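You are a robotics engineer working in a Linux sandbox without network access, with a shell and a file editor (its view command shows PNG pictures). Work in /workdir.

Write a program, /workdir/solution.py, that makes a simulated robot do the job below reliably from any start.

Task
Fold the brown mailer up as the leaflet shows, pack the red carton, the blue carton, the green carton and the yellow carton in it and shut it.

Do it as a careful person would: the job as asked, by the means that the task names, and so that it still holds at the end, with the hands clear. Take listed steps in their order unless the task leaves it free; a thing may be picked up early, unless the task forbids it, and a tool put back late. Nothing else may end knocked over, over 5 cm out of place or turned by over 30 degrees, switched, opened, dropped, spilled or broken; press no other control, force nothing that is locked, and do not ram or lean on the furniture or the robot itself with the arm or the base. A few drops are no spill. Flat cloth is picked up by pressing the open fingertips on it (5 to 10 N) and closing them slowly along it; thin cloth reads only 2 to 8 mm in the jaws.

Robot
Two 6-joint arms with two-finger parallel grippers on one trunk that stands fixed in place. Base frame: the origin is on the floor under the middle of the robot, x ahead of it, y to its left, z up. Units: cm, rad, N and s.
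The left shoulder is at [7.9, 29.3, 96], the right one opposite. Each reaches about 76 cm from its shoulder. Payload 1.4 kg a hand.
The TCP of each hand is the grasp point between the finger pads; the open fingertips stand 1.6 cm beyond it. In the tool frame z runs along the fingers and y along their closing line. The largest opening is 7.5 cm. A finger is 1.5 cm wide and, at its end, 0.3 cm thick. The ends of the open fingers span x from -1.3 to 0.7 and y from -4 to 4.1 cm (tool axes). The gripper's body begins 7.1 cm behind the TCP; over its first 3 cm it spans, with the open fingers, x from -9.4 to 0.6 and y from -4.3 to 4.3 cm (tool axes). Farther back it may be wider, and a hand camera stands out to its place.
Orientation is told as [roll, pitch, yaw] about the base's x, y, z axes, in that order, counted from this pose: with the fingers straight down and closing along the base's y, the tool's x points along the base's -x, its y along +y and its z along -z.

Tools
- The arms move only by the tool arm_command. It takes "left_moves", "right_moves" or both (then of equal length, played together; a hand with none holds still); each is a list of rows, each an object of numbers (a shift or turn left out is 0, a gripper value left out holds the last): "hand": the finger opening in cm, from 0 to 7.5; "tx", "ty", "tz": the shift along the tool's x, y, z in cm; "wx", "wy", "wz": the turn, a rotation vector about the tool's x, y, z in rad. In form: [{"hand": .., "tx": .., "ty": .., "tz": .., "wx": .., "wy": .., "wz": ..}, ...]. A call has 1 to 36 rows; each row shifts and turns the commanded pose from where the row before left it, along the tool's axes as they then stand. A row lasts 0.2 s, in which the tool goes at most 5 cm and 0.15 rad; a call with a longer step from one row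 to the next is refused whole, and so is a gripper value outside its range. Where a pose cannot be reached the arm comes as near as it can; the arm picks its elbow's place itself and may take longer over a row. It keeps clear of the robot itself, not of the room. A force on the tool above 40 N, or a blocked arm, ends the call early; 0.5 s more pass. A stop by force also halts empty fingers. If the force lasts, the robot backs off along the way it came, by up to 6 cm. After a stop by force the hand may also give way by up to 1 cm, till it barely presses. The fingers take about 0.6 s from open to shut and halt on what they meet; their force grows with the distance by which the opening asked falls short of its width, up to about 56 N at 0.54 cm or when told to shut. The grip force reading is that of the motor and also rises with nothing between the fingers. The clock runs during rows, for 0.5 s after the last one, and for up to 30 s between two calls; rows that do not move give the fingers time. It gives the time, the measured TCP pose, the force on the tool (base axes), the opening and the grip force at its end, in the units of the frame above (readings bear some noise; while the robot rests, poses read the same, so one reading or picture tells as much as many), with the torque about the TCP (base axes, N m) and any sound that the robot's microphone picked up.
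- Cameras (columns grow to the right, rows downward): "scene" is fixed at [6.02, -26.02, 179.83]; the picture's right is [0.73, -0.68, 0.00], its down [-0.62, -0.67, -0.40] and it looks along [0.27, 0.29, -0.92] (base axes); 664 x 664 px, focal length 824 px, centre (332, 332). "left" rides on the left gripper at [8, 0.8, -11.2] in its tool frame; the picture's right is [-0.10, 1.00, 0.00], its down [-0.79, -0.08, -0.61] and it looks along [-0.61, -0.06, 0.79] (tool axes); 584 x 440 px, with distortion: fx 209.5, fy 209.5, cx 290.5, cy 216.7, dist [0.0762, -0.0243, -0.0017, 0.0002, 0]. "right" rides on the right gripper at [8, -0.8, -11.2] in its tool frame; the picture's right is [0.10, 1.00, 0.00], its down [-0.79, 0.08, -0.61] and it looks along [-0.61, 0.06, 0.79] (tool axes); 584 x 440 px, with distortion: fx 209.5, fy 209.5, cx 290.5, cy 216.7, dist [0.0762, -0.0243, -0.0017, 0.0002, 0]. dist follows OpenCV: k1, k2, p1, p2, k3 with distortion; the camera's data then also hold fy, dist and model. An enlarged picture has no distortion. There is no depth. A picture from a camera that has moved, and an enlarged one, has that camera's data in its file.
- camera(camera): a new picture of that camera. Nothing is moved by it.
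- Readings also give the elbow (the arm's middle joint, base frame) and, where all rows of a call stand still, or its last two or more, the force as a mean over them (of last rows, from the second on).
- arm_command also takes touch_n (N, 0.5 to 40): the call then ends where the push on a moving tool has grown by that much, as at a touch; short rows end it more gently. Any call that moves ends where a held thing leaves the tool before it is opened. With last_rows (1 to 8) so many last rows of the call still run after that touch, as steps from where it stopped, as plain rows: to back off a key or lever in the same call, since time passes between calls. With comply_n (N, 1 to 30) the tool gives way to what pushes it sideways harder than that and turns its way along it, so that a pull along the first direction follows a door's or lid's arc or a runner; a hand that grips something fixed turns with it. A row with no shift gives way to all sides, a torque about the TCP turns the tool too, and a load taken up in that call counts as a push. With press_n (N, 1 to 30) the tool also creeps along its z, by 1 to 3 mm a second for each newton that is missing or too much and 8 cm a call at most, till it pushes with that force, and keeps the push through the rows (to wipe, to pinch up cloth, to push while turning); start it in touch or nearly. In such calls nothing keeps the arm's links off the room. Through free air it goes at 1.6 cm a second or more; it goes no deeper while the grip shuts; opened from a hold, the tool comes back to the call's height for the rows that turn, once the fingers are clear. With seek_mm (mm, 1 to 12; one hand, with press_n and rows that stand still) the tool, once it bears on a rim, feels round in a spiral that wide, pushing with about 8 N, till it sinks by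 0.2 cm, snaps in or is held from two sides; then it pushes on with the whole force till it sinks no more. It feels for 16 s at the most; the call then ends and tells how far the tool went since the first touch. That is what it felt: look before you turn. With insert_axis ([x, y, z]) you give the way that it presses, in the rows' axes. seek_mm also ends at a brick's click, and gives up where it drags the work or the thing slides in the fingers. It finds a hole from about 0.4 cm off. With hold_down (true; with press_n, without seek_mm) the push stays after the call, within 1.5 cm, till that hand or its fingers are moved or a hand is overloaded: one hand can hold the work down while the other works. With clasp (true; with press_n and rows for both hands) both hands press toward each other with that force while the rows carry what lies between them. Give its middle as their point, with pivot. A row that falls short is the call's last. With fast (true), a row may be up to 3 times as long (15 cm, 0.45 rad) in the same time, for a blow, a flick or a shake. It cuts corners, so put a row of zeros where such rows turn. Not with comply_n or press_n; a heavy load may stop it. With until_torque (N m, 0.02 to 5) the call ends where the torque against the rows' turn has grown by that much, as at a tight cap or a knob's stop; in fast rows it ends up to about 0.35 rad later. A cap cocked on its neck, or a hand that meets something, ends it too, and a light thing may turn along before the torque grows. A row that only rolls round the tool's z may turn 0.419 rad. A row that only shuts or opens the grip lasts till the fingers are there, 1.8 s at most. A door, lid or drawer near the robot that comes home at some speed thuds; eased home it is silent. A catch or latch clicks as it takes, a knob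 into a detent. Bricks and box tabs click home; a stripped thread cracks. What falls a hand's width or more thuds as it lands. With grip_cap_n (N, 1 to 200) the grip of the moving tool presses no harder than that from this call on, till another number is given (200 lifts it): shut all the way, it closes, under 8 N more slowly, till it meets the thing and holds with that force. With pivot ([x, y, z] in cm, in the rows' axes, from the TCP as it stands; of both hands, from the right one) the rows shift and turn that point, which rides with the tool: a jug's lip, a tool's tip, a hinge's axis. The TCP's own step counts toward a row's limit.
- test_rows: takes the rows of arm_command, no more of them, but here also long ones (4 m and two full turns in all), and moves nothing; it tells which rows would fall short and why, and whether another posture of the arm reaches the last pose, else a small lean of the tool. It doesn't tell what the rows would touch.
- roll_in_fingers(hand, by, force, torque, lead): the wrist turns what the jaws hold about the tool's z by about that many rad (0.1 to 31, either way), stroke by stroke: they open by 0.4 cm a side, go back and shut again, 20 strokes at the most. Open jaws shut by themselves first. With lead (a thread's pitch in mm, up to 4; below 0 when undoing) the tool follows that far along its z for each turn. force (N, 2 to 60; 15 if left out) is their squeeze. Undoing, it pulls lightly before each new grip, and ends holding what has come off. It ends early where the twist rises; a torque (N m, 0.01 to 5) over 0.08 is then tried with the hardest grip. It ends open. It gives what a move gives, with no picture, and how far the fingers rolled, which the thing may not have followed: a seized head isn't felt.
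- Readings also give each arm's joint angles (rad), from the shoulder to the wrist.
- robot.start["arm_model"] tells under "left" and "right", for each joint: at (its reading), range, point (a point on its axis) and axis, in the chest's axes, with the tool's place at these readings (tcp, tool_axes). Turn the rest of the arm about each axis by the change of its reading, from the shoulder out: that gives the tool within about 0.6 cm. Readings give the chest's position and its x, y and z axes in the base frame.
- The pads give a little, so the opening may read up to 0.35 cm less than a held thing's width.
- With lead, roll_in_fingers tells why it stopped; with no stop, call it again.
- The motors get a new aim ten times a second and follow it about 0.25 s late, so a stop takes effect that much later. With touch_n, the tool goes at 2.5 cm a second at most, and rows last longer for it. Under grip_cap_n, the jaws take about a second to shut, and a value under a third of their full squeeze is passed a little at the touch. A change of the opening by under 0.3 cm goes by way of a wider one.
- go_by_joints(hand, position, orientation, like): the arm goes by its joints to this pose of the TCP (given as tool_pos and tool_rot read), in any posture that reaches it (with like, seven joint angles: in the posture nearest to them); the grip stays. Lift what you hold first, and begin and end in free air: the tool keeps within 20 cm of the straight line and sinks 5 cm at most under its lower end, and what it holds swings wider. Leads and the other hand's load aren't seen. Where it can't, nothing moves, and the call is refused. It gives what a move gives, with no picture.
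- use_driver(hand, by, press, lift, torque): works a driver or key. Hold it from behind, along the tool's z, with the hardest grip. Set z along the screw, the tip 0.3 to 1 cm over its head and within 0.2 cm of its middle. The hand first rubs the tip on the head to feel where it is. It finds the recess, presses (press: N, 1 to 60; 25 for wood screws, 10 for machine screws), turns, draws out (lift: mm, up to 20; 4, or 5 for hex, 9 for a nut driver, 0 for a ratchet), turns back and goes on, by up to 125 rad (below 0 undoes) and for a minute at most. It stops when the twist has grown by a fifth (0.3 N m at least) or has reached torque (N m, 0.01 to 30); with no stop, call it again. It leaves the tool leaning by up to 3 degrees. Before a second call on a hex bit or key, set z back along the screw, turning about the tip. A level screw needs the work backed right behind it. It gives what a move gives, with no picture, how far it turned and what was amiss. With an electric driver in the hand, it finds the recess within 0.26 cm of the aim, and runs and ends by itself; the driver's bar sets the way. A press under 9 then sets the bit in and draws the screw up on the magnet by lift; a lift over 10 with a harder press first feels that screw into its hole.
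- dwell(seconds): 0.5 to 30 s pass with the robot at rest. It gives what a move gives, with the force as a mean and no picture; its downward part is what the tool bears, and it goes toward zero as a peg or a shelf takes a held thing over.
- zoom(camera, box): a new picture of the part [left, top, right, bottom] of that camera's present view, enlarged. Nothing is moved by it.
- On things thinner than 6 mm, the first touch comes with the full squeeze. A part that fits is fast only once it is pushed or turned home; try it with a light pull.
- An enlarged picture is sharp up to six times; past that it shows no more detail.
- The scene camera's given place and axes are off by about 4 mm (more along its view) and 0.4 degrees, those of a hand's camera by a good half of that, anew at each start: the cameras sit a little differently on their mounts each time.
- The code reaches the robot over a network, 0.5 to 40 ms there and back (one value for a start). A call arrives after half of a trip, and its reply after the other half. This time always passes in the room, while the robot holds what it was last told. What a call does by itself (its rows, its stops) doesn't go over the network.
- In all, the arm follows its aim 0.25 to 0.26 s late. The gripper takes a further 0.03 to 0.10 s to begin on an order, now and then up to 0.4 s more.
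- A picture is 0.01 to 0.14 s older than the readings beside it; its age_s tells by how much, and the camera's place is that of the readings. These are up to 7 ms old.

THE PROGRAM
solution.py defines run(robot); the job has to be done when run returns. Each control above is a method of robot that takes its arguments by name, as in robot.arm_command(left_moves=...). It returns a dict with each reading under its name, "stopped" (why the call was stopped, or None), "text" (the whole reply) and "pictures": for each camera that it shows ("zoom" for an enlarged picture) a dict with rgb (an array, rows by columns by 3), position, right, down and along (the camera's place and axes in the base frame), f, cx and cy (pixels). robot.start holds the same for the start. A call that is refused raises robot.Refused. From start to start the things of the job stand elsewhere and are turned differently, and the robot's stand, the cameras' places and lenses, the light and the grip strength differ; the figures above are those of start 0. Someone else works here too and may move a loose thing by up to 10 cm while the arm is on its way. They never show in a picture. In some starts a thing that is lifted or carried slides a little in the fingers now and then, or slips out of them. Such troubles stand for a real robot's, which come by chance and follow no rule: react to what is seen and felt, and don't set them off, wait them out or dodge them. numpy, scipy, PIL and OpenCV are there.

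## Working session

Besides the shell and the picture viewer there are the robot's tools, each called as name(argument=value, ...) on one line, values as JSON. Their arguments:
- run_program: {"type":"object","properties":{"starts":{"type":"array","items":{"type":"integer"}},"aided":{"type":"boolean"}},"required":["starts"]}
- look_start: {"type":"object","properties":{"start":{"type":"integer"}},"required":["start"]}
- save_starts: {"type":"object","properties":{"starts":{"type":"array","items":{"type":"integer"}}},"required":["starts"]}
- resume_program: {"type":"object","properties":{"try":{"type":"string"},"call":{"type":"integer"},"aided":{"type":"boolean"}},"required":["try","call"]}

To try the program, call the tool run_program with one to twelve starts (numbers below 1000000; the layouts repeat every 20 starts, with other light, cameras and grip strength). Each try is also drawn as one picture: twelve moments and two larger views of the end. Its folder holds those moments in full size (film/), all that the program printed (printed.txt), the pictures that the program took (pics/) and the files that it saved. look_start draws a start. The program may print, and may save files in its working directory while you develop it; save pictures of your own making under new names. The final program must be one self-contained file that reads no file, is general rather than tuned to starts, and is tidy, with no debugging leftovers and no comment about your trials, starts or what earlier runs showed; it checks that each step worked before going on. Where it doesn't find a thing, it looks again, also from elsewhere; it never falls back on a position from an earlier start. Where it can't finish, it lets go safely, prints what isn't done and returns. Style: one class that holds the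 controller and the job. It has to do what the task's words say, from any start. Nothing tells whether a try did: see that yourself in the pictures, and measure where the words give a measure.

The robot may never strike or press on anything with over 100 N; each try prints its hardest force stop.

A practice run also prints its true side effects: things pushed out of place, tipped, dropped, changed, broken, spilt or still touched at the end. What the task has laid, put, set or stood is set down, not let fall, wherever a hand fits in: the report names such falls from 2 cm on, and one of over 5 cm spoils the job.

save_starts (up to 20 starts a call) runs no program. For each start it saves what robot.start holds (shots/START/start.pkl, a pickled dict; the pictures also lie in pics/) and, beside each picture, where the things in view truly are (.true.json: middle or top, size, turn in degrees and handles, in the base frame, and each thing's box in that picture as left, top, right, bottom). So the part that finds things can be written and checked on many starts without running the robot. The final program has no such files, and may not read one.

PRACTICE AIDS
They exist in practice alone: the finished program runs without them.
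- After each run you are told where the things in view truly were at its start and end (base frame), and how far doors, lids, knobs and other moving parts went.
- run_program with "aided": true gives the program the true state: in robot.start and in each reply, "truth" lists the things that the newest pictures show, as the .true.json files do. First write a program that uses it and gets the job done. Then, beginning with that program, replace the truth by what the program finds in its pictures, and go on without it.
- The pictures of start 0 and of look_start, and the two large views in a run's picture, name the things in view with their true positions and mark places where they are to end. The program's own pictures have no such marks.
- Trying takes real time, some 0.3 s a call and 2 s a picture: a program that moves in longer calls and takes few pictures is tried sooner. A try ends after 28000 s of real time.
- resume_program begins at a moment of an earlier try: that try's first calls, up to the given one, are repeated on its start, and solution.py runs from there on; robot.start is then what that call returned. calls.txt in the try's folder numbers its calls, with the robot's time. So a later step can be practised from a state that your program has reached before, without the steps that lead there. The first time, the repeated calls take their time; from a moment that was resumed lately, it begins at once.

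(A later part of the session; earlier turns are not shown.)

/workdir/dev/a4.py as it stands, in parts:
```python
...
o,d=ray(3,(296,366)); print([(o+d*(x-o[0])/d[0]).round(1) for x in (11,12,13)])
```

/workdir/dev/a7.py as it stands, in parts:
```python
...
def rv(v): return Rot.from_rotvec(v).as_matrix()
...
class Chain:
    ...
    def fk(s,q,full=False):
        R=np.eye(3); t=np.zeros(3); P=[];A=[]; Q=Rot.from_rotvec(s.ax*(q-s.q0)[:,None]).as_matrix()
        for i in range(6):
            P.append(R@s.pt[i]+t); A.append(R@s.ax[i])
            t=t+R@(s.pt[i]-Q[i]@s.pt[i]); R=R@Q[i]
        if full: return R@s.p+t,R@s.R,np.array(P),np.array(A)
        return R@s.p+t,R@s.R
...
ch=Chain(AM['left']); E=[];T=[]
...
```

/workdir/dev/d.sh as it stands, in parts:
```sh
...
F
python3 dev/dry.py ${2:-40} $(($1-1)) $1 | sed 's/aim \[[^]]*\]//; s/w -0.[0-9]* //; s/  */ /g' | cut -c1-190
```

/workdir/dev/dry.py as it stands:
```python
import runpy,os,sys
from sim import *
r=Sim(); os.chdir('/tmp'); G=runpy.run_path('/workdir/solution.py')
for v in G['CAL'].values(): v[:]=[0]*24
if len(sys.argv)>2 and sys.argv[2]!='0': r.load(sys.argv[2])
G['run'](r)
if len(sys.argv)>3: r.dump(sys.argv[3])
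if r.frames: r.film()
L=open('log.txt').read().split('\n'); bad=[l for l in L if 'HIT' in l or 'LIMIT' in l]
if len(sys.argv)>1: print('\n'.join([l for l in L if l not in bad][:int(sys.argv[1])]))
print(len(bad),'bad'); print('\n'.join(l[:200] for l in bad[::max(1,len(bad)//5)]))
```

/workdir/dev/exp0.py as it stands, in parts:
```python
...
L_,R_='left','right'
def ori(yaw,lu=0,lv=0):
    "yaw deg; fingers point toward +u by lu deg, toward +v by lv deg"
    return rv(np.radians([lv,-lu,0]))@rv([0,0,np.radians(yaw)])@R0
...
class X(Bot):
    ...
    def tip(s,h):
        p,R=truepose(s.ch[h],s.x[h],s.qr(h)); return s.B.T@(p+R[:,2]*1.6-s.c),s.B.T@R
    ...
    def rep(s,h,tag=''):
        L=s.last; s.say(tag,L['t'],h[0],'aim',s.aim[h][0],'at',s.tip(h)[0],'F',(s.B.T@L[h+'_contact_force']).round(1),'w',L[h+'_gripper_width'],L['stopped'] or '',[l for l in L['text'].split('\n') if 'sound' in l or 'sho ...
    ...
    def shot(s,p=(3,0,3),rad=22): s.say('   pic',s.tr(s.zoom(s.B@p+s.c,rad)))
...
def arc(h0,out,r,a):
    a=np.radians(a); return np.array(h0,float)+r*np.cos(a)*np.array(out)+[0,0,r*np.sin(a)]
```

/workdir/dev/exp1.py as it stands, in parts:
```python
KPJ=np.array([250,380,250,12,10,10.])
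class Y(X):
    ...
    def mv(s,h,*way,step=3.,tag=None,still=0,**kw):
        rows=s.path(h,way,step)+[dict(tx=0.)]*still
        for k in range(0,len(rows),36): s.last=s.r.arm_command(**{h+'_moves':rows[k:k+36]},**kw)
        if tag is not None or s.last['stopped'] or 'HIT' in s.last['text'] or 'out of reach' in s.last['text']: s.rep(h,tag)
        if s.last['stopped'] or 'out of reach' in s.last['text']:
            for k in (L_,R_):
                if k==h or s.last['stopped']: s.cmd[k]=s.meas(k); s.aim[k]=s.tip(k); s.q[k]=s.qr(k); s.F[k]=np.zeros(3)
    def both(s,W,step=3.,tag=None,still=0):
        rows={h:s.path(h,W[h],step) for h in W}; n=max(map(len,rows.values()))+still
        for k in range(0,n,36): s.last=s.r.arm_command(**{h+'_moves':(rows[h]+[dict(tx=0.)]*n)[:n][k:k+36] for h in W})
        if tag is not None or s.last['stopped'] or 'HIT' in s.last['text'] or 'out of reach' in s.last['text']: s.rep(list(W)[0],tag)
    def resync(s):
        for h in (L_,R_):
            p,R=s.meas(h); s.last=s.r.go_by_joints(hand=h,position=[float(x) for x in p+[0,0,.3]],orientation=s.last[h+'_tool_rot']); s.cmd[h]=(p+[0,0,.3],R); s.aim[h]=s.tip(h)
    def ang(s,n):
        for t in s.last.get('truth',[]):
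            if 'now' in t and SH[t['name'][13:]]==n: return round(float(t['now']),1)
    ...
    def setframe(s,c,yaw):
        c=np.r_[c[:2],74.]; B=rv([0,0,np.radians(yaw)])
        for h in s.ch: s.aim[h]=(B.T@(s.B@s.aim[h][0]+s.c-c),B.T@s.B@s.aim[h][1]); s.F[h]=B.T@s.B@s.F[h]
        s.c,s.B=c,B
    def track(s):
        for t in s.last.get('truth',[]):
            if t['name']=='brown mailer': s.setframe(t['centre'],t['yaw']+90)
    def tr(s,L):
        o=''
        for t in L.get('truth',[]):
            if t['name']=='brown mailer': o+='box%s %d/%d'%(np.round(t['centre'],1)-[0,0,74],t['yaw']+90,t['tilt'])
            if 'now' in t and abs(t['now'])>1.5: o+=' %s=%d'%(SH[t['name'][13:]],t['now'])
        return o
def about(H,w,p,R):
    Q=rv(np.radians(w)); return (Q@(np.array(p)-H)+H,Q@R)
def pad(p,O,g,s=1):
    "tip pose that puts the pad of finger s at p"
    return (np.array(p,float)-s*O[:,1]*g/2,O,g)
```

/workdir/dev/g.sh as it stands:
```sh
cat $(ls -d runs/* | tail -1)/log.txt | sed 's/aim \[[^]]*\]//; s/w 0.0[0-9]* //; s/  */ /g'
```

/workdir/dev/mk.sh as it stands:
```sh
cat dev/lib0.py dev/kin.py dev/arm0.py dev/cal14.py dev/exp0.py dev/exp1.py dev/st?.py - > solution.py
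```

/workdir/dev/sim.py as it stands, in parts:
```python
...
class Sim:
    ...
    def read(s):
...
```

View /workdir/dev/m.png

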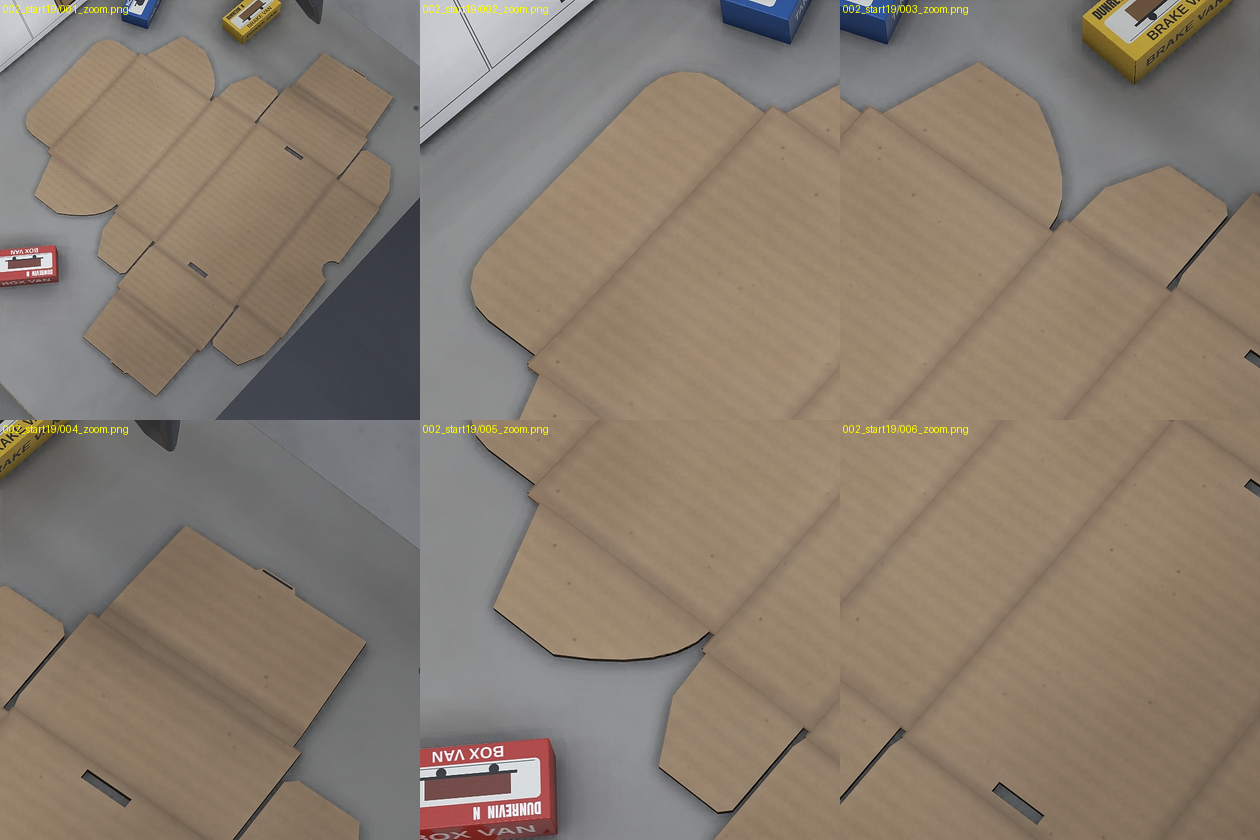

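```bash
cd /workdir
cat > dev/st1.py <<'E'
def other(h): return R_ if h==L_ else L_
def sg(h): return 1 if h==L_ else -1
def Fo(F): return (None,None,None,F)
def hold(b,h,p,O,F=22):
    p=np.array([*p,.3]); b.mv(h,(p+[0,0,9]-6*O[:,2],O,0),(p+[0,0,1.7],)); b.mv(h,(p,),Fo([0,0,-F]),step=.5,tag='hold')
def away(b,h):
    p,O=b.aim[h]; b.mv(h,(p+[0,0,1],None,None,0),(p+[0,0,8]-5*O[:,2],),([-5,32*sg(h),18],ori(0)))
def pry(b,h,u,v0,L,pre,top=42):
    o=other(h); s=sg(h); O=ori(0,0,0); P=lambda r,a,z=0:arc([u,s*(v0+.25),z],[0,s,0],r,a)
    b.mv(h,(P(L+.7,0,6),O,0),(P(L+.7,0,1),))
    b.mv(h,(P(L+.45,0),),Fo([0,0,-4.5]),step=.4)
    b.both({h:[(P(L,0),None,None,[0,-min(pre,8.5)*s,-4.5])],o:[Fo([0,pre*.35*s,-24])]},step=.4,still=2,tag='edge')
    b.mv(h,(P(L,7),None,None,[0,-pre*s,0]),*[(P(L,a),None,None,[0,-np.interp(a,[20,42],[pre,3.5])*s,0]) for a in np.linspace(15,top,5)],step=.35,tag='arc')
    b.both({h:[(P(L+1,0)+[0,0,3.7],None,None,0)],o:[Fo([0,0,-20])]},step=1,tag='release')
def stage1(b,h=L_):
    o=other(h); s=sg(h); n=h[0].upper()+'be'
    hold(b,o,(3.8,-5*s),ori(0,0,8*s))
    b.mv(h,([7,18*s,15],ori(0),0))
    for k in range(4):
        b.track(); pry(b,h,7.3,8.5,4.72,9 if (b.ang(n) or 0)<4 else 4)
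        if b.ang(n) is None or b.ang(n)>11: break
    else: return
    b.track(); psi=15; O=rv([0,np.radians(psi),0])@ori(0,0,-30*s); u=7; G=arc([u,8.5*s,.15],[0,s,0],1.5,60)
    b.mv(h,pad([u,14.5*s,4],ori(0,0,-30*s),4,s),pad([u,13.6*s,.6],ori(0,0,-30*s),4,s))
    b.mv(h,pad([u,12*s,.6],ori(0,0,-30*s),4,s),pad(G,O,4,s),step=.8,tag='scoop')
    b.mv(h,*[pad(G,O,g,s) for g in (3,2,1,0)],still=3,tag='pinch')
    away(b,o); H=[5.15,0,.15]; top=-68
    b.mv(h,*[about(H,[0,a,0],G,O) for a in np.linspace(0,top,7)],step=.6,tag='tilt')
    b.mv(h,*[about(H,[0,a,0],G,O) for a in np.linspace(top,top*.4,4)],step=.6,tag='rest')
    b.track(); a=b.aim[h]; b.setframe([33.5,0],0); b.mv(h,a,step=.7,tag='drag')
    p,O=b.aim[h]; b.mv(h,(p,O,4),still=2); b.mv(h,(p-4*O[:,2]+[0,2*s,0],),step=1,tag='out')
E
cat > dev/st2.py <<'E'
def stage2(b,h=L_):
    o=other(h); s=sg(h); b.track()
    hold(b,o,(0,-17*s),ori(0,0,10*s))
    b.track(); H=[5.15,5*s,.15]; W=lambda r,a,lean:(arc(H,[1,0,0],r,a)+[.6,0,0],ori(0,0,-lean*s))
    b.mv(h,([10,18*s,12],ori(0,0,-30*s),0),([22.5,10*s,10],ori(0,0,-50*s)),([22.5,10*s,4],),([22.5,5*s,3.2],),tag='under')
    up=[W(17.5,a,50) for a in (20,35,50,65,80,95)]+[W(17,110,45),W(15.5,125,40),W(12.5,138,32),W(9,150,25),W(6.5,160,20),W(5.5,174,20)]
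    b.mv(h,*up[:3],step=1.5,tag='50');b.mv(h,*up[3:8],step=1.5,tag='125'); b.shot(); b.mv(h,*up[8:],step=1.2,tag='174'); b.mv(h,Fo([0,0,-12]),tag='press'); b.shot()
    b.mv(h,Fo(0),W(7,150,20),W(10,125,30),W(15,100,45),W(17.5,80,50),step=1.5,tag='back')
    b.mv(h,([9,20*s,19],)); b.shot()
E
sh dev/mk.sh <<'E'
def run(robot):
    b=Y(robot); b.track(); stage1(b); stage2(b)
E
export OMP_NUM_THREADS=1; python3 dev/dry.py 40 0 2 | sed 's/aim \[[^]]*\]//; s/w -0.[0-9]* //; s/  */ /g' | cut -c1-190
```

```text
hold 7.2 r at [ 3.76 -5.2 0.27] F [-0.2 -0.7 22.3] box[33.5 0.3 0.2] 7/0
edge 14.8 l at [ 7.45 13.34 0. ] F [-4.8 12. 5.4] box[33.6 0.2 0.1] 7/0
arc 17.7 l at [ 7.63 10.59 3.13] F [-1. 1.8 -3. ] box[33.7 0. 0.1] 6/0 Lbe=7
release 18.8 l at [ 7.45 14.14 3.66] F [ 6.2 -4.3 -1.4] box[33.7 0.1 0.2] 6/0 Lbe=7
edge 22.7 l at [ 7.37 13.64 0. ] F [-4.6 7.8 5.5] box[33.7 0.1 0.2] 6/0 Lbe=7
arc 25.6 l at [ 7.46 11.84 3.1 ] F [-0.4 3.7 -1.4] box[33.8 -0. 0.1] 6/0 Lbe=48
release 26.7 l at [ 7.42 14.16 3.67] F [ 6.4 -4.4 -1.3] box[33.8 -0. 0.2] 6/0 Lbe=20
scoop 30.3 l at [7.62 7.92 2.08] F [-7.5 4. 1.1] w 4.0 box[33.8 -0. 0.2] 6/0 Lbe=56
pinch 32.2 l at [7.01 9.29 1.46] F [-0.6 -0.1 3. ] w 0.19 box[33.7 -0.2 0.2] 7/0 Lbe=58
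tilt 40.8 l at [4.66 8.63 2.81] F [ 2.1 -1. 6.8] w 0.22 box[34.2 -1.3 0.2] 14/0 B=55 Lbe=52
rest 43.9 l at [6.45 9.18 2.23] F [-5.5 1.3 2.1] w 0.22 box[33.5 -0.3 0.7] 9/4 B=20 Lbe=58
drag 45.0 l at [7.18 9.16 2.23] F [-6.1 0.5 1.8] w 0.22 box[33.4 0.1 0.8] 0/5 B=20 Lbe=58
out 47.8 l at [ 6.58 13.25 5.49] F [ 6.2 -2.2 -2. ] w 4.0 box[33.1 -1.5 0.2] 0/0 B=20 Lbe=28
hold 52.8 r at [ -0.01 -17.2 0.24] F [ 1.3 -0.7 21. ] box[33.1 -1.5 0.2] 0/0 B=20 Lbe=28 Rt=-1 Ri=1
under 55.7 l at [22.26 4.94 3.31] F [-43.2 4.1 2. ] box[33.1 -1.5 0.2] 0/0 B=22 Lbe=28 Rt=-1 Ri=1
50 58.2 l at [17.14 5.14 13.46] F [13. -0. 0.6] box[33. -1.7 2.2] 0/8 B=41 Lid=4 Lbe=28 Ro=1 Rt=3 Ri=3
125 62.5 l at [-2.91 4.78 13.14] F [ 8.1 -0.8 0.9] box[32.1 -1.6 0.5] 3/1 B=114 Lid=9 Lbe=17 Lo=-7 Lt=3 Li=2 Ri=2
 pic box[32.1 -1.6 0.5] 3/1 B=114 Lid=9 Lbe=17 Lo=-7 Lt=3 Li=2 Ri=2
174 65.6 l at [2.48 3.02 2.14] F [ 0. 4. 14.2] box[31.9 -1.6 0.2] 4/0 B=136 Rbe=-4 Rt=-1 Ri=1
 pic box[31.7 -1.6 0.2] 5/0 B=126 Rt=-1 Ri=1
 pic box[29.5 -1.9 0.2] 11/0 B=72 Lbe=28 Rt=-1 Ri=1

2 bad
press 66.7 l at [3.43 3.73 1.24] F [ 6.4 -1.6 14.1] ["sound HIT [('l_cam', 'p_Lw_0')]"] box[31.7 -1.6 0.2] 5/0 B=126 Rt=-1 Ri=1
back 71.0 l at [ 8.92 4.99 17.35] F [-8.8 0.1 -0.8] ["sound HIT [('l_cam', 'p_Lw_0'), ('l_stalk', 'p_Lw_0'), ('l_rail', 'p_Lid_0'), ('l_rail', 'p_T_0')]"] box[29.5 -
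```

```bash
cd /workdir; python3 - <<'E'
s=open('dev/st2.py').read()
s=s.replace("[W(17,110,45),W(15.5,125,40),W(12.5,138,32),W(9,150,25),W(6.5,160,20),W(5.5,174,20)]","[W(17,110,40),W(16.5,125,25),W(15,140,10),W(13.5,155,5),W(12,168,5),W(9,172,5),W(6.5,173,5)]")
s=s.replace("W(7,150,20),W(10,125,30),W(15,100,45),W(17.5,80,50)","W(10,160,5),W(14,135,15),W(16,110,40),W(17.5,80,50)")
open('dev/st2.py','w').write(s)
E
cat > dev/b.sh <<'E'
# b.sh "calls" [from] [to] [lines]: build and dry-run
export OMP_NUM_THREADS=1
sh dev/mk.sh <<F
def run(robot):
    b=Y(robot)
    if robot.start['t']>1 or ${2:-0}: b.resync()
    b.track(); $1
F
[ -n "$3" ] && python3 dev/dry.py 400 $2 $3 | sed 's/aim \[[^]]*\]//; s/w -0.[0-9]* //; s/  */ /g' | cut -c1-190 | tail -${4:-30}
E
sh dev/b.sh "stage1(b); stage2(b)" 0 2 9
```

```text
 pic box[32.1 -1.6 0.6] 3/1 B=111 Lid=13 Lbe=24 Lo=-8 Lt=4 Li=2 Ri=1
174 66.4 l at [-5.2 5.04 2.53] F [-12.3 3.3 13.4] box[32.5 -1.6 0.2] 2/0 B=126 Lid=75 T=-13 Rt=-1 Ri=1
press 67.5 l at [-5.16 5.06 2.27] F [-6.5 -1.3 19.4] box[32.6 -1.6 0.2] 2/0 B=127 Lid=75 T=-21 Ri=1
 pic box[32.6 -1.6 0.2] 2/0 B=127 Lid=75 T=-21 Ri=1
back 72.4 l at [ 8.92 5. 17.34] F [-8.8 0.1 -0.8] box[32.7 -1.6 0.2] 2/0 B=71 Lid=38 Lbe=28 Rt=-1 Ri=1
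 pic box[32.7 -1.6 0.2] 2/0 B=71 Lid=38 Lbe=28 Rt=-1 Ri=1

0 bad
```

run_program(starts=[14], aided=true)

```text
start 14: the program ran to its end; ended at 76 s after 34 calls; force stops 0; side effects: mailer right inner is still touched; picture: runs/019_start14/film.png
truly, at the start (base frame, cm): brown mailer middle [33.5, 0.3, 74.1], turned -83.0 degrees; red carton middle [50.5, 20.3, 75.0], turned -134.0 degrees; brown mailer inside top [33.9, 0.3, 74.3], turned -83.0 degrees; blue carton middle [49.8, -21.6, 75.0], turned 89.0 degrees; green carton middle [58.0, 20.4, 75.0], turned 83.0 degrees; yellow carton middle [55.6, -16.1, 75.0], turned -110.0 degrees; brown mailer right inner wall middle [35.6, -17.3, 74.1], turned to -0.0 degrees (shut 90.0, open 0.0); brown mailer left inner wall middle [31.3, 17.8, 74.1], turned to -0.0 degrees (shut 90.0, open 0.0); brown mailer right wall top middle [35.3, -14.3, 74.1], turned to -0.0 degrees (shut 90.0, open 0.0); brown mailer right front ear middle [27.1, -11.3, 74.1], turned to -0.0 degrees (shut 90.0, open 0.0); brown mailer left wall top middle [31.7, 14.8, 74.1], turned to -0.0 degrees (shut 90.0, open 0.0); brown mailer right outer wall middle [34.9, -11.3, 74.1], turned to -0.0 degrees (shut 90.0, open 0.0)
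truly, at the end (base frame, cm): brown mailer middle [33.1, 0.1, 74.2], turned -89.0 degrees; red carton middle [50.5, 20.3, 75.0], turned -134.0 degrees; brown mailer inside top [33.5, 0.1, 74.3], turned -89.0 degrees; blue carton middle [50.6, -21.6, 75.0], turned 76.0 degrees; green carton middle [58.0, 20.4, 75.0], turned 83.0 degrees; yellow carton middle [55.6, -16.1, 75.0], turned -110.0 degrees; brown mailer right inner wall middle [33.4, -17.6, 74.1], turned to 0.6 degrees (shut 90.0, open 0.0); brown mailer right wall top middle [33.3, -14.6, 74.1], turned to -0.5 degrees (shut 90.0, open 0.0); brown mailer right outer wall middle [33.3, -11.5, 74.1], turned to -0.0 degrees (shut 90.0, open 0.0); brown mailer right back ear middle [39.7, -10.5, 76.4], turned to -0.2 degrees (shut 90.0, open 0.0); brown mailer right front ear middle [25.5, -10.7, 74.2], turned to 1.4 degrees (shut 90.0, open 0.0); brown mailer right lid wing middle [37.5, -9.5, 82.3], turned to -1.3 degrees (shut 90.0, open 0.0); brown mailer left lid wing middle [37.2, 9.9, 82.3], turned to -1.4 degrees (shut 90.0, open 0.0); brown mailer back wall middle [39.7, 0.2, 76.5], turned to 59.4 degrees (shut 90.0, open 0.0); brown mailer lid middle [37.4, 0.2, 82.3], turned to 78.0 degrees (shut 90.0, open 0.0); brown mailer front wall middle [25.2, 0.0, 74.1], turned to 0.0 degrees (shut 90.0, open 0.0)
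truly, parts that move: brown mailer right inner wall turns from 90 (shut) to 0 (open) degrees: -0 at the start, -0 to 1.3 on the way, 0.6 at the end; brown mailer left inner wall turns from 90 (shut) to 0 (open) degrees: -0 at the start, -0 to -0 on the way, -0 at the end; brown mailer right wall top turns from 90 (shut) to 0 (open) degrees: -0 at the start, -0.5 to 1.5 on the way, -0.5 at the end; brown mailer right front ear turns from 90 (shut) to 0 (open) degrees: -0 at the start, -0 to 1.5 on the way, 1.4 at the end; brown mailer left wall top turns from 90 (shut) to 0 (open) degrees: -0 at the start, -0 to -0 on the way, -0 at the end; brown mailer right outer wall turns from 90 (shut) to 0 (open) degrees: -0 at the start, -0 to 2.1 on the way, -0 at the end; brown mailer right back ear turns from 90 (shut) to 0 (open) degrees: 0 at the start, -0.2 to 0.2 on the way, -0.2 at the end; brown mailer back wall turns from 90 (shut) to 0 (open) degrees: -0 at the start, -2.5 to 60.3 on the way, 59.4 at the end
```

```bash
cd /workdir; sh dev/g.sh
```

```text
hold 7.1 r at [ 3.96 -5.67 -0.1 ] F [-0.7 1.1 17.9] box[33.5 0.3 0.1] 7/0
edge 14.9 l at [ 7.45 13.12 -0.03] F [-2.4 12. 1.9] box[33.5 0.3 0.1] 7/0
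arc 17.9 l at [ 7.53 10.55 3.11] F [-0.4 0.7 -2.1] box[33.5 0.2 0.1] 7/0 Lbe=5
release 19.0 l at [ 7.22 14.23 3.73] F [ 3.2 -1.8 -2.6] box[33.5 0.2 0.1] 7/0 Lbe=5
edge 23.0 l at [ 7.4 13.43 -0.01] F [0.4 5. 2.2] box[33.5 0.2 0.1] 7/0 Lbe=4
arc 26.0 l at [ 7.44 12.16 2.98] F [ 1.3 4.1 -0.9] box[33.5 0.2 0.1] 7/0 Lbe=43
release 27.1 l at [ 7.22 14.19 3.56] F [ 3. -1.7 -2.4] box[33.5 0.2 0.1] 7/0 Lbe=17
scoop 30.8 l at [7.78 7.92 2.08] F [-3.3 1.9 0.4] w 4.02 box[33.5 0.2 0.1] 7/0 Lbe=56
pinch 32.8 l at [7.26 9.52 1.48] F [3.7 1.2 4.6] w 0.29 box[33.5 0.1 0.1] 7/0 Lbe=58
tilt 41.6 l at [4.08 8.79 2.31] F [ 0.1 -0.6 5.4] w 0.2 box[35.9 -2. 0.2] 24/0 Lbe=43 B=60
rest 44.7 l at [6.79 9.13 2.35] F [-2.6 0.7 0.1] w 0.2 box[35.2 -0.9 0.2] 14/0 Lbe=57 B=24
drag 45.8 l at [6.29 9.84 2.31] F [-3.1 0.5 0.3] w 0.2 box[33.5 0. 0.3] 1/1 Lbe=57 B=24
out 48.9 l at [ 5.55 14.04 5.36] F [ 1.8 -1.5 -1.3] w 4.01 box[33.1 0.1 0.1] 1/0 Lbe=37 B=23
hold 54.1 r at [ 0.11 -17.53 0.06] F [ 0.1 0.2 20. ] box[33.1 0.1 0.2] 1/0 Lbe=37
under 57.1 l at [22.1 5.11 3.54] F [-7. 0. 1.5] box[33.1 0.1 0.2] 1/0 Lbe=37 B=23
50 59.6 l at [16.83 5.1 13.39] F [ 7.1 1.4 -1.3] box[33.1 0.1 1.2] 1/5 Ro=2 Lid=5 Lbe=37
125 64.0 l at [-3.25 4.28 14.06] F [ 4.7 -2. 1.2] box[33.1 0.1 0.7] 1/3 Ro=2 Lid=25 Lbe=37
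 pic box[33.1 0.1 0.7] 1/3 Ro=2 Lid=25 Lbe=37
174 68.1 l at [-2.38 5.16 1.48] F [-5.8 1.3 7.3] box[33.1 0.1 0.1] 1/0 T=-12 Lid=134
press 69.2 l at [-2.27 5.25 1.09] F [-6.1 0.6 9.5] box[33.1 0.1 0.1] 1/0 T=-18 Lw=-1 Lid=135
 pic box[33.1 0.1 0.1] 1/0 T=-18 Lw=-1 Lid=135
back 74.2 l at [ 8.74 5.2 17.3 ] F [-4.4 -0.4 0.5] box[33.1 0.1 0.2] 1/0 T=-5 Lid=78 Lbe=27
 pic box[33.1 0.1 0.2] 1/0 B=59 Lid=78
```

```bash
cd /workdir
python3 - <<'E'
s=open('dev/st1.py').read()
s=s.replace("np.interp(a,[20,42],[pre,3.5])","np.interp(a,[27,42],[pre,3.5])").replace("9 if (b.ang","11 if (b.ang")
s=s.replace("away(b,o); H=[5.15,0,.15]; top=-68","H=[5.15,0,.15]; top=-76").replace("top*.4,4","top*.45,4").replace("b.track(); a=b.aim[h]; b.setframe([33.5,0],0)","away(b,o); b.track(); a=b.aim[h]; b.setframe([38,0],0)")
open('dev/st1.py','w').write(s)
E
cat > dev/st2.py <<'E'
def stage2(b,h=L_):
    o=other(h); s=sg(h); b.track()
    b.mv(h,([8,20*s,12],ori(0,0,-30*s),0))
    hold(b,o,(-3.3,1*s),ori(90*s,15,10*s),28)
    b.track()
    def W(r,a,v,F,psi=0):
        n=np.array([-np.sin(np.radians(a)),0,np.cos(np.radians(a))]); return (arc([5.15,v*s,.15],[1,0,0],r,a)+[.6,0,0]-.2*n,ori(0,-psi,-45*s),None,n*F)
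    b.mv(h,([15,16*s,6],ori(0,0,-45*s)),([15,14*s,2.5],),([15,10*s,2.5],),tag='under')
    b.mv(h,W(9,45,8.5,0),W(7.5,70,7.5,1),W(4.7,92,6.5,3),step=1.2,tag='92')
    b.mv(h,*[W(4.7,a,6.5,5) for a in (110,125,140)],step=.8,tag='140'); b.shot()
    b.mv(h,*[W(4.7,a,6.5,7) for a in (155,170,178)],step=.8,tag='178'); b.shot()
    b.mv(h,*[W(4.7,a,6.5,0) for a in (150,120,90)],([9,9*s,4],),step=1.2,tag='back')
    b.mv(h,([10,17*s,6],),([5,20*s,14],ori(0))); b.shot()
E
cat > dev/st3.py <<'E'
def stage3(b,h=L_):
    o=other(h); s=sg(h); b.track(); n=h[0].upper()+'fe'
    b.mv(o,(b.aim[o][0]+[0,0,3],None,None,0),([-3,-5*s,3],ori(90*s,8,12*s)),([-3,-5*s,1.7],)); b.mv(o,([-3,-5*s,.3],),Fo([0,0,-24]),step=.5,tag='hold')
    for k in range(4):
        b.track(); pry(b,h,-7.3,8.5,4.72,11 if (b.ang(n) or 0)<4 else 4)
        if b.ang(n) is None or b.ang(n)>9: break
    else: return
    O=ori(0,0,-48*s); u=-9
    b.mv(h,([u,14.5*s,3],O),([u,14*s,.4],)); b.mv(h,([u,12*s,.15],None,None,[0,-1*s,-2]),([u,8*s,.15],None,None,[0,-5*s,-2]),step=.6,tag='spatula')
    b.mv(h,([u,7*s,.6],None,None,[0,-6*s,2]),([u,7*s,2.6],),step=.5,tag='lift'); b.shot()
    b.mv(h,([u,9*s,1],None,None,0),([u-2,14*s,2],),step=1,tag='out')
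    b.mv(o,(b.aim[o][0]+[0,0,2],None,None,0),([1.5,-3*s,1.7],ori(90*s,3,20*s))); b.mv(o,([1.5,-3*s,.3],),Fo([0,0,-28]),step=.5,tag='hold'); b.track()
    def W(a,F,lu=30,r=4.6):
        n=np.array([np.sin(np.radians(a)),0,np.cos(np.radians(a))]); return (arc([-5.15,4*s,.15],[-1,0,0],r,a)-.35*n,ori(-90*s,lu,-10*s),None,n*F)
    b.mv(h,([-11,12*s,6],ori(-45*s,15,-20*s)),([-11.7,4*s,4],ori(-90*s,30,-10*s)),([-11.5,4*s,.5],))
    b.mv(h,([-9.6,4*s,.5],),W(30,2),W(50,4),W(70,4),W(90,4),step=.7,tag='90')
    b.mv(h,*[W(a,5) for a in (110,125,140)],step=.8,tag='140')
    b.mv(h,*[W(a,6) for a in (155,170,178)],step=.8,tag='178'); b.shot()
    b.mv(h,*[W(a,0) for a in (150,120,90,75)],([-9,6*s,9],),step=1.2,tag='back'); b.shot()
E
sh dev/b.sh "stage1(b); stage2(b); stage3(b)" 0 3 44
```

```text
hold 7.2 r at [ 3.76 -5.2 0.27] F [-0.2 -0.7 22.3] box[33.5 0.3 0.2] 7/0
edge 14.8 l at [ 7.45 13.34 0. ] F [-4.9 12.1 5.4] box[33.6 0.2 0.1] 7/0
arc 17.7 l at [ 7.46 11.06 3.13] F [-0.8 1.6 -2.2] box[33.7 -0.1 0.2] 6/0 Lbe=12
release 18.8 l at [ 7.45 14.14 3.66] F [ 6.2 -4.3 -1.4] box[33.7 -0.1 0.2] 6/0 Lbe=12
scoop 22.4 l at [7.61 7.92 2.09] F [-7.3 4. 1.1] w 4.0 box[33.7 -0.1 0.2] 6/0 Lbe=55
pinch 24.3 l at [6.99 9.27 1.48] F [-0.6 -0.2 3.1] w 0.19 box[33.7 -0.2 0.2] 7/0 Lbe=58
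drag 39.7 l at [7.49 9.01 2.38] F [-6.4 0.6 1.8] w 0.22 box[37.7 0.1 0.5] -1/2 B=17 Lbe=59
out 42.5 l at [ 6.44 13.07 5.52] F [ 6.3 -2.2 -2. ] w 4.0 box[37.5 -1.5 0.2] -1/0 B=17 Lbe=28
hold 50.4 r at [-3.51 0.99 0.39] F [-1.7 -0.4 31.5] box[37.5 -1.5 0.1] -1/0 B=17 Lbe=28
under 52.5 l at [15.05 10.67 2.14] F [ 9. 3.4 -0.3] box[37.5 -1.6 0.1] -1/0 B=26 Lbe=28 Lw=2
140 57.3 l at [5.17 6.78 3.1 ] F [11.8 0.1 4.1] box[37.1 -1.5 0.2] 0/0 B=95 Lbe=26 Lw=20
 pic box[37.1 -1.5 0.2] 0/0 B=95 Lbe=26 Lw=20
 pic box[36.8 -1.4 0.1] 1/0 B=94 Lbe=25 Lw=20
 pic box[36.8 -1.4 0.1] 2/0 B=43 Lbe=28 Lw=20
hold 69.2 r at [-3.09 -5.18 0.39] F [ 0.5 1.4 27. ] box[36.8 -1.4 0.1] 2/0 B=43 Lbe=28 Lw=20
edge 74.3 l at [-7.11 13.38 0. ] F [-4.2 13.4 6.3] box[36.8 -1.4 0.1] 2/0 B=43 Lbe=28 Lw=20
arc 77.2 l at [-7.37 12.07 3.11] F [ 0.1 4.2 -2.2] box[36.8 -1.5 0.1] 2/0 B=43 Lfe=42 Lbe=28 Lw=20
release 78.3 l at [-7.18 14.12 3.68] F [ 4.6 -4.8 -2. ] box[36.8 -1.5 0.2] 2/0 B=43 Lfe=16 Lbe=28 Lw=20
spatula 83.1 l at [-9.19 8.43 0.11] F [-1.9 17.4 10.5] box[36.8 -1.5 0.2] 2/0 F=3 B=43 Lfe=58 Lbe=28 Lw=20
 pic box[36.7 -2. 0.5] 5/2 F=12 B=40 Lfe=63 Lbe=28 Lw=20 Rfe=2 Ro=2
90 99.5 l at [-4.23 3.9 5.55] F [-2.5 3.6 -0.6] box[36.8 -2. 0.1] 5/0 B=43 Lfe=31 Lbe=28 Lw=20
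 pic box[37.2 -2.2 0.1] 5/0 B=43 Lfe=31 Lbe=28 Lw=20
 pic box[37.3 -2.2 0.1] 5/0 B=43 Lfe=31 Lbe=28 Lw=20

16 bad
LIMIT left [4.34 9.25 2.26] [ 0.61 0.72 2.82 -1.53 1.7 0.33]
rest 32.9 l at [6.6 9.5 2.19] F [-2.2 0.3 -1.6] w 0.22 ["sound HIT [('l_cam', 'table')]"] box[33.5 0. 0.2] 8/0 B=20 Lbe=60
back 61.7 l at [9.23 9.04 3.95] F [-9.2 -0.3 1.6] ["sound HIT [('l_rail', 'p_Lw_0')]"] box[36.8 -1.4 0.1] 2/0 B=62 Lid=2 Lbe=28 Lw=25
out 87.3 l at [-7.6 13.67 1.88] F [ 13.6 -11.1 -7.8] ["sound HIT [('beam', 'l_cam')]"] box[36.7 -2. 0.1] 5/0 B=43 Lfe=31 Lbe=28 Lw=20
None 96.0 l at [-10.09 3.38 1.93] F [ 6.7 7.2 26.4] ["sound HIT [('beam', 'l_cam'), ('beam', 'l_rail'), ('beam', 'l_mg')]"] box[36.8 -2. 0.1] 5/0 B=43 Lfe=31 Lb
back 106.0 l at [-8.94 5.71 8.99] F [ 3.1 -5.9 -1.6] ["sound HIT [('l_rail', 'r_rail'), ('l_f1_2', 'r_rail')]"] box[37.3 -2.2 0.1] 5/0 B=43 Lfe=31 Lbe=28 Lw=20
```

```bash
cd /workdir; python3 - <<'E'
s=open('dev/exp1.py').read()
s=s.replace("    def both(s,W","""    def stiff(s,h):
        a,A,P,Ax=s.ch[h].fk(s.q[h],True); J=s.B.T@np.cross(Ax,a+A[:,2]*1.6-P).T; return np.linalg.inv((J/KPJ)@J.T/100+np.eye(3)*.02)
    def push(s,h,*way,fmax=15,step=1.,tag=None,gain=.85):
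        for w in way:
            s.mv(h,w,step=step); F=s.F[h]+gain*s.stiff(h)@(s.aim[h][0]-s.tip(h)[0]); s.F[h]=F*min(1,fmax/np.linalg.norm(F))
        if tag: s.rep(h,tag)
    def both(s,W""")
open('dev/exp1.py','w').write(s)
s=open('dev/st1.py').read()
s=s.replace("top=-76","top=-55").replace("top*.45,4","top*.4,4").replace("[38,0]","[33.5,0]")
s=s.replace("p,O=b.aim[h]; b.mv(h,(p,O,4),still=2); b.mv(h,(p-4*O[:,2]+[0,2*s,0],),step=1,tag='out')","p,O=b.aim[h]; b.mv(h,(p,O,6),still=2); b.mv(h,(p-5*O[:,2],),step=1,tag='out')")
open('dev/st1.py','w').write(s)
E
cat > dev/st2.py <<'E'
def stage2(b,h=L_):
    o=other(h); s=sg(h); b.track()
    b.mv(h,([10,20*s,12],ori(0,0,-30*s),0))
    hold(b,o,(-3.6,0*s),ori(90*s,15,10*s),28)
    b.track()
    def W(r,a,lean=50,psi=6,v=5.5):
        n=np.array([-np.sin(np.radians(a)),0,np.cos(np.radians(a))]); return (arc([5.15,v*s,.15],[1,0,0],r,a)+[.6,0,0]-.2*n,rv([0,np.radians(psi),0])@ori(0,0,-lean*s))
    b.mv(h,([22.5,10*s,10],ori(0,0,-50*s)),([22.5,10*s,3],),([22.5,5.5*s,2.2],),tag='under')
    b.mv(h,W(17.5,25),W(17,45),W(14,65),W(10,82),W(7.5,90),step=1.5,tag='90')
    b.push(h,W(7.5,95),W(7,105),W(6.5,115),tag='115'); b.push(h,W(5.5,125),W(4.7,135,psi=0),tag='135'); b.shot()
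    b.push(h,*[W(4.7,a,45,0) for a in (147,159,169,172)],tag='172'); b.shot()
    b.mv(h,(*W(4.7,150),None,0),*[W(4.7,a) for a in (120,90)],([9,9*s,4],),step=1.2,tag='back')
    b.mv(h,([10,17*s,6],),([5,20*s,14],ori(0))); b.shot()
E
sh dev/b.sh "stage1(b); stage2(b)" 0 2 16
```

```text
drag 36.7 l at [7.76 9.1 2.1 ] F [-6.3 0.6 1.6] w 0.21 box[33.7 -0. 0.9] 0/5 B=12 Lbe=58
out 39.3 l at [ 7.33 11.64 6.28] F [ 6.2 -2.3 -1.6] w 6.0 box[33.5 -1.6 0.2] 0/0 B=12 Lbe=28
hold 47.4 r at [-3.79 -0.03 0.39] F [-1.7 -0.6 32. ] box[33.5 -1.6 0.1] 0/0 B=12 Lbe=28
under 50.1 l at [21.33 5.69 2.17] F [32.8 -2.4 -2.4] box[33.5 -1.6 0.1] 0/0 B=15 Lbe=28
90 54.6 l at [6.68 5.53 7.75] F [4. 1.1 2.9] box[33.5 -1.6 0.1] 0/0 B=83 Lid=3 Lbe=28
115 57.1 l at [5.03 5.16 6.39] F [12.1 -0.7 2.4] box[33.4 -1.6 0.2] 0/0 B=95 Lid=4 Lbe=27
 pic box[33. -1.5 0.1] 2/0 B=135 Lid=-26 T=-10 Rbe=-3
 pic box[33. -1.5 0.1] 2/0 B=140 Lid=-33 T=-3 Lbe=-5 Rbe=-7
 pic box[33.1 -1.5 0.1] 1/0 B=71 Lbe=28

20 bad
LIMIT left [22.5 10. 10. ] [0.14 1.25 0.62 1.09 0.71 0.23]
LIMIT left [22.5 7.75 2.6 ] [0.18 1.56 0.28 1.08 0.72 0.28]
LIMIT left [21.9 5.5 6.07] [0.22 1.55 0.19 1.23 0.71 0.33]
None 58.9 l at [1.21 5.22 4.17] F [14.6 0.5 5.6] ["sound HIT [('p_T_0', 'r_m5'), ('p_Lid_0', 'r_rail')]"] box[33. -1.5 0.1] 2/0 B=135 Lid=-26 T=-10 Rbe=-3
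None 61.0 l at [1.66 4.28 3.13] F [ 9.4 5.9 23.1] ["sound HIT [('p_T_0', 'r_m5'), ('p_Lid_0', 'r_rail')]"] box[33. -1.5 0.1] 2/0 B=140 Lid=-34 T=-2 Lbe=-5 Rbe=-7
```

```bash
cd /workdir; python3 - <<'E'
s=open('dev/exp1.py').read()
s=s.replace("""            if 'now' in t and abs(t['now'])>1.5""","""            if t['name']=='brown mailer lid': d=s.B.T@(t['pivot']-s.c); o+=' B~%d'%np.degrees(np.arctan2(d[2]-.15,d[0]-5.15))
            if 'now' in t and abs(t['now'])>1.5""")
open('dev/exp1.py','w').write(s)
E
cat > dev/st2.py <<'E'
def stage2(b,h=L_):
    o=other(h); s=sg(h); b.track()
    b.mv(h,([10,20*s,12],ori(0,0,-30*s),0))
    hold(b,o,(-3.6,-1*s),ori(90*s,25,25*s),28)
    b.track()
    def W(r,a,F=0,lean=50,psi=6,v=6):
        n=np.array([-np.sin(np.radians(a)),0,np.cos(np.radians(a))]); return (arc([5.15,v*s,.15],[1,0,0],r,a)+[.6,0,0]-.2*n,rv([0,np.radians(psi),0])@ori(0,0,-lean*s),None,n*F)
    b.mv(h,([16,16*s,6],ori(0,0,-45*s)),([16,14*s,1.2],),([16,10.5*s,1.2],),tag='under')
    b.mv(h,W(11,25,0,45,0,9.5),W(10.5,45,0,50,0,8),W(10,65,0,50,0),W(9,82,1),W(7.5,90,2),step=1.5,tag='90')
    for r,a,F in ((5,98,4),(4.8,106,6),(4.8,114,7),(4.8,122,8),(4.8,130,9),(4.8,140,10),(4.8,150,12),(4.8,160,14),(4.8,170,14)):
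        b.mv(h,W(r,a,F),step=1,tag=str(a))
        if a in (130,170): b.shot()
    b.mv(h,*[W(4.7,a) for a in (150,120,90)],([9,9*s,3],),([12,15*s,3],),step=1.2,tag='back')
    b.mv(h,([10,17*s,6],),([5,20*s,14],ori(0))); b.shot()
E
sh dev/b.sh "stage1(b); stage2(b)" 0 2 3
```

```text
Traceback (most recent call last):
  File "/workdir/dev/dry.py", line 6, in <module>
    G['run'](r)
    ~~~~~~~~^^^
  File "/workdir/solution.py", line 258, in run
    b.track(); stage1(b); stage2(b)
               ~~~~~~^^^
  File "/workdir/solution.py", line 207, in stage1
    hold(b,o,(3.8,-5*s),ori(0,0,8*s))
    ~~~~^^^^^^^^^^^^^^^^^^^^^^^^^^^^^
  File "/workdir/solution.py", line 195, in hold
    p=np.array([*p,.3]); b.mv(h,(p+[0,0,9]-6*O[:,2],O,0),(p+[0,0,1.7],)); b.mv(h,(p,),Fo([0,0,-F]),step=.5,tag='hold')
                                                                          ~~~~^^^^^^^^^^^^^^^^^^^^^^^^^^^^^^^^^^^^^^^^
  File "/workdir/solution.py", line 151, in mv
    if tag is not None or s.last['stopped'] or 'HIT' in s.last['text'] or 'out of reach' in s.last['text']: s.rep(h,tag)
                                                                                                            ~~~~~^^^^^^^
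  File "/workdir/solution.py", line 115, in rep
    L=s.last; s.say(tag,L['t'],h[0],'aim',s.aim[h][0],'at',s.tip(h)[0],'F',(s.B.T@L[h+'_contact_force']).round(1),'w',L[h+'_gripper_width'],L['stopped'] or '',[l for l in L['text'].split('\n') if 'sound' in l or 'short' in l or 'hear' in l] or '',s.tr(L))
                                                                                                                                                                                                                                                       ~~~~^^^
  File "/workdir/solution.py", line 183, in tr
    if t['name']=='brown mailer lid': d=s.B.T@(t['pivot']-s.c); o+=' B~%d'%np.degrees(np.arctan2(d[2]-.15,d[0]-5.15))
                                               ~^^^^^^^^^
KeyError: 'pivot'
```

run_program(starts=[14], aided=true)

```text
start 14: the program ran to its end; ended at 77 s after 41 calls; force stops 1, the hardest at 40 N; side effects: mailer is still touched; picture: runs/020_start14/film.png
truly, at the start (base frame, cm): brown mailer middle [33.5, 0.3, 74.1], turned -83.0 degrees; red carton middle [50.5, 20.3, 75.0], turned -134.0 degrees; brown mailer inside top [33.9, 0.3, 74.3], turned -83.0 degrees; blue carton middle [49.8, -21.6, 75.0], turned 89.0 degrees; green carton middle [58.0, 20.4, 75.0], turned 83.0 degrees; yellow carton middle [55.6, -16.1, 75.0], turned -110.0 degrees; brown mailer right inner wall middle [35.6, -17.3, 74.1], turned to -0.0 degrees (shut 90.0, open 0.0); brown mailer left inner wall middle [31.3, 17.8, 74.1], turned to -0.0 degrees (shut 90.0, open 0.0); brown mailer right wall top middle [35.3, -14.3, 74.1], turned to -0.0 degrees (shut 90.0, open 0.0); brown mailer right front ear middle [27.1, -11.3, 74.1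], turned to -0.0 degrees (shut 90.0, open 0.0); brown mailer left wall top middle [31.7, 14.8, 74.1], turned to -0.0 degrees (shut 90.0, open 0.0); brown mailer right outer wall middle [34.9, -11.3, 74.1], turned to -0.0 degrees (shut 90.0, open 0.0)
truly, at the end (base frame, cm): brown mailer middle [33.9, -0.8, 74.1], turned -95.0 degrees; red carton middle [50.5, 20.3, 75.0], turned -134.0 degrees; brown mailer inside top [34.3, -0.9, 74.3], turned -95.0 degrees; blue carton middle [49.8, -21.6, 75.0], turned 89.0 degrees; green carton middle [58.0, 20.4, 75.0], turned 83.0 degrees; yellow carton middle [55.6, -16.1, 75.0], turned -110.0 degrees; brown mailer front wall middle [26.1, -0.1, 74.2], turned to 0.4 degrees (shut 90.0, open 0.0); brown mailer right front ear middle [25.2, -10.8, 74.2], turned to 0.7 degrees (shut 90.0, open 0.0); brown mailer right outer wall middle [32.8, -12.4, 74.2], turned to 0.4 degrees (shut 90.0, open 0.0); brown mailer back wall middle [41.8, -1.6, 74.6], turned to 10.3 degrees (shut 90.0, open 0.0); brown mailer left front ear middle [27.2, 10.6, 74.2], turned to 0.1 degrees (shut 90.0, open 0.0); brown mailer right wall top middle [32.5, -15.4, 74.2], turned to 0.1 degrees (shut 90.0, open 0.0); brown mailer left outer wall middle [35.0, 10.7, 74.2], turned to 0.0 degrees (shut 90.0, open 0.0); brown mailer right back ear middle [40.6, -12.2, 74.6], turned to 0.3 degrees (shut 90.0, open 0.0); brown mailer left inner wall middle [35.6, 16.8, 74.2], turned to -0.0 degrees (shut 90.0, open 0.0); brown mailer left wall top middle [35.3, 13.8, 74.2], turned to -0.0 degrees (shut 90.0, open 0.0)
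truly, parts that move: brown mailer right inner wall turns from 90 (shut) to 0 (open) degrees: -0 at the start, -0 to -0 on the way, 0 at the end; brown mailer left inner wall turns from 90 (shut) to 0 (open) degrees: -0 at the start, -0 to -0 on the way, -0 at the end; brown mailer right wall top turns from 90 (shut) to 0 (open) degrees: -0 at the start, -0 to 0.1 on the way, 0.1 at the end; brown mailer right front ear turns from 90 (shut) to 0 (open) degrees: -0 at the start, -0 to 0.7 on the way, 0.7 at the end; brown mailer left wall top turns from 90 (shut) to 0 (open) degrees: -0 at the start, -0 to -0 on the way, -0 at the end; brown mailer right outer wall turns from 90 (shut) to 0 (open) degrees: -0 at the start, -0 to 0.9 on the way, 0.4 at the end; brown mailer right back ear turns from 90 (shut) to 0 (open) degrees: 0 at the start, 0 to 0.3 on the way, 0.3 at the end; brown mailer back wall turns from 90 (shut) to 0 (open) degrees: -0 at the start, -0.1 to 41.1 on the way, 10.3 at the end
```

```bash
cd /workdir; sh dev/g.sh
```

```text
hold 7.2 r at [ 3.9 -5.64 -0.11] F [ 0.3 0.7 20.4] box[33.5 0.3 0.1] 7/0 B~0
edge 15.0 l at [ 7.48 13.15 -0.05] F [-0.9 10.7 3.1] box[33.5 0.3 0.1] 7/0
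arc 18.0 l at [ 7.66 10.52 3.19] F [-0.8 1.7 -1.7] box[33.5 0.2 0.1] 7/0 Lbe=10
release 19.1 l at [ 7.31 14.18 3.64] F [ 3.7 -1.7 -1.9] box[33.5 0.2 0.1] 7/0 Lbe=10
edge 23.1 l at [ 7.44 13.36 -0.01] F [-3.2 9. 1.3] box[33.5 0.2 0.1] 7/0 Lbe=10
arc 26.1 l at [ 7.5 11.81 2.95] F [ 0.8 3. -0.8] box[33.5 0.2 0.1] 7/0 Lbe=50
release 27.2 l at [ 7.21 14.22 3.54] F [ 1.6 -0.9 -0.7] box[33.5 0.2 0.1] 7/0 Lbe=21
scoop 30.9 l at [7.79 7.94 2.12] F [-3.6 3.3 0.6] w 4.02 box[33.5 0.2 0.1] 7/0 Lbe=55 B~0
pinch 32.9 l at [7.32 9.55 1.47] F [2. 1.7 5.2] w 0.26 box[33.5 0.1 0.1] 7/0 Lbe=58
tilt 37.3 l at [4.49 9.45 2.37] F [-5.7 9.9 17.2] w 0.22 box[33. -0.4 0.1] 12/0 Lbe=56 B=41
rest 39.8 l at [6.63 9.37 1.98] F [-3.2 -1.3 -2.2] w 0.22 box[33.3 -0.3 0.2] 9/1 Lbe=59 B=11
drag 45.3 l at [7.48 9.47 2.18] F [-2.9 0.1 0.8] w 0.22 box[33.9 -0.2 0.4] 1/1 Lbe=58 B=11 B~12
out 48.4 l at [ 6.83 12.02 6.1 ] F [ 3.2 0.2 -1.8] w 6.03 box[33.6 -0.1 0.2] 1/0 Lbe=37 B=11 B~10
hold 57.0 r at [-4.31 -1.86 -0.17] F [ 4.7 5.3 20. ] box[33.6 0. 0.1] 1/0 B=11 Lbe=37
under 59.1 l at [15.93 11.11 1.23] F [-1.2 3.3 1.1] box[33.5 -0.3 0.1] -1/0 Lbe=37 B=12 B~13
90 60.3 l at [15.96 10.63 2.25] F [-4.1 0.3 2.2] stopped in row 4 (right hand): the force on the tool passed its limit at 40 N (the readings are from after the stop); the commanded pose is now the measured one box[33.7 -0.6 0.1] -3/0 Lbe=37 B=15 B~16
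98 63.4 l at [3.71 6.6 4.54] F [ 4.5 0.8 -2. ] box[33.7 -0.6 0.1] -3/0 Lbe=95 B=15
106 64.2 l at [2.58 6.53 4.22] F [ 3.2 0.6 -2.7] box[33.7 -0.6 0.1] -3/0 Lbe=50 B=14
114 64.9 l at [1.63 6.61 4.03] F [ 3.2 1. -1.5] box[33.7 -0.6 0.1] -3/0 Lbe=49 B=14
122 65.7 l at [0.83 6.83 3.55] F [ 2.7 0.1 -2.7] box[33.7 -0.6 0.1] -3/0 Lbe=49 B=14
130 66.4 l at [0.22 7.02 2.87] F [ 3. 0.8 -1.3] box[33.7 -0.6 0.1] -3/0 Lbe=49 B=14
 pic box[33.7 -0.6 0.1] -3/0 Lbe=49 B=14
140 67.2 l at [-0.27 7.37 1.81] F [ 2.5 1.6 -0.2] box[33.7 -0.6 0.1] -3/0 Lbe=49 B=14
150 67.9 l at [-0.39 7.79 0.64] F [0.3 0.5 2.1] box[33.7 -0.6 0.1] -3/0 Lbe=49 B=14
160 68.7 l at [-0.41 7.93 0.11] F [ 1.5 7.9 15.4] box[33.7 -0.6 0.1] -3/0 Lbe=49 B=14
170 69.4 l at [-0.14 7.56 -0.11] F [-1.3 9.4 22. ] box[33.7 -0.7 0.1] -3/0 Lbe=50 B=10
 pic box[33.7 -0.7 0.1] -3/0 Lbe=50 B=10
back 74.0 l at [12.36 14.99 2.68] F [-4.3 -0.3 1.4] box[33.9 -0.8 0.1] -5/0 Lbe=37 B=10
 pic box[33.9 -0.8 0.1] -5/0 B=10
```

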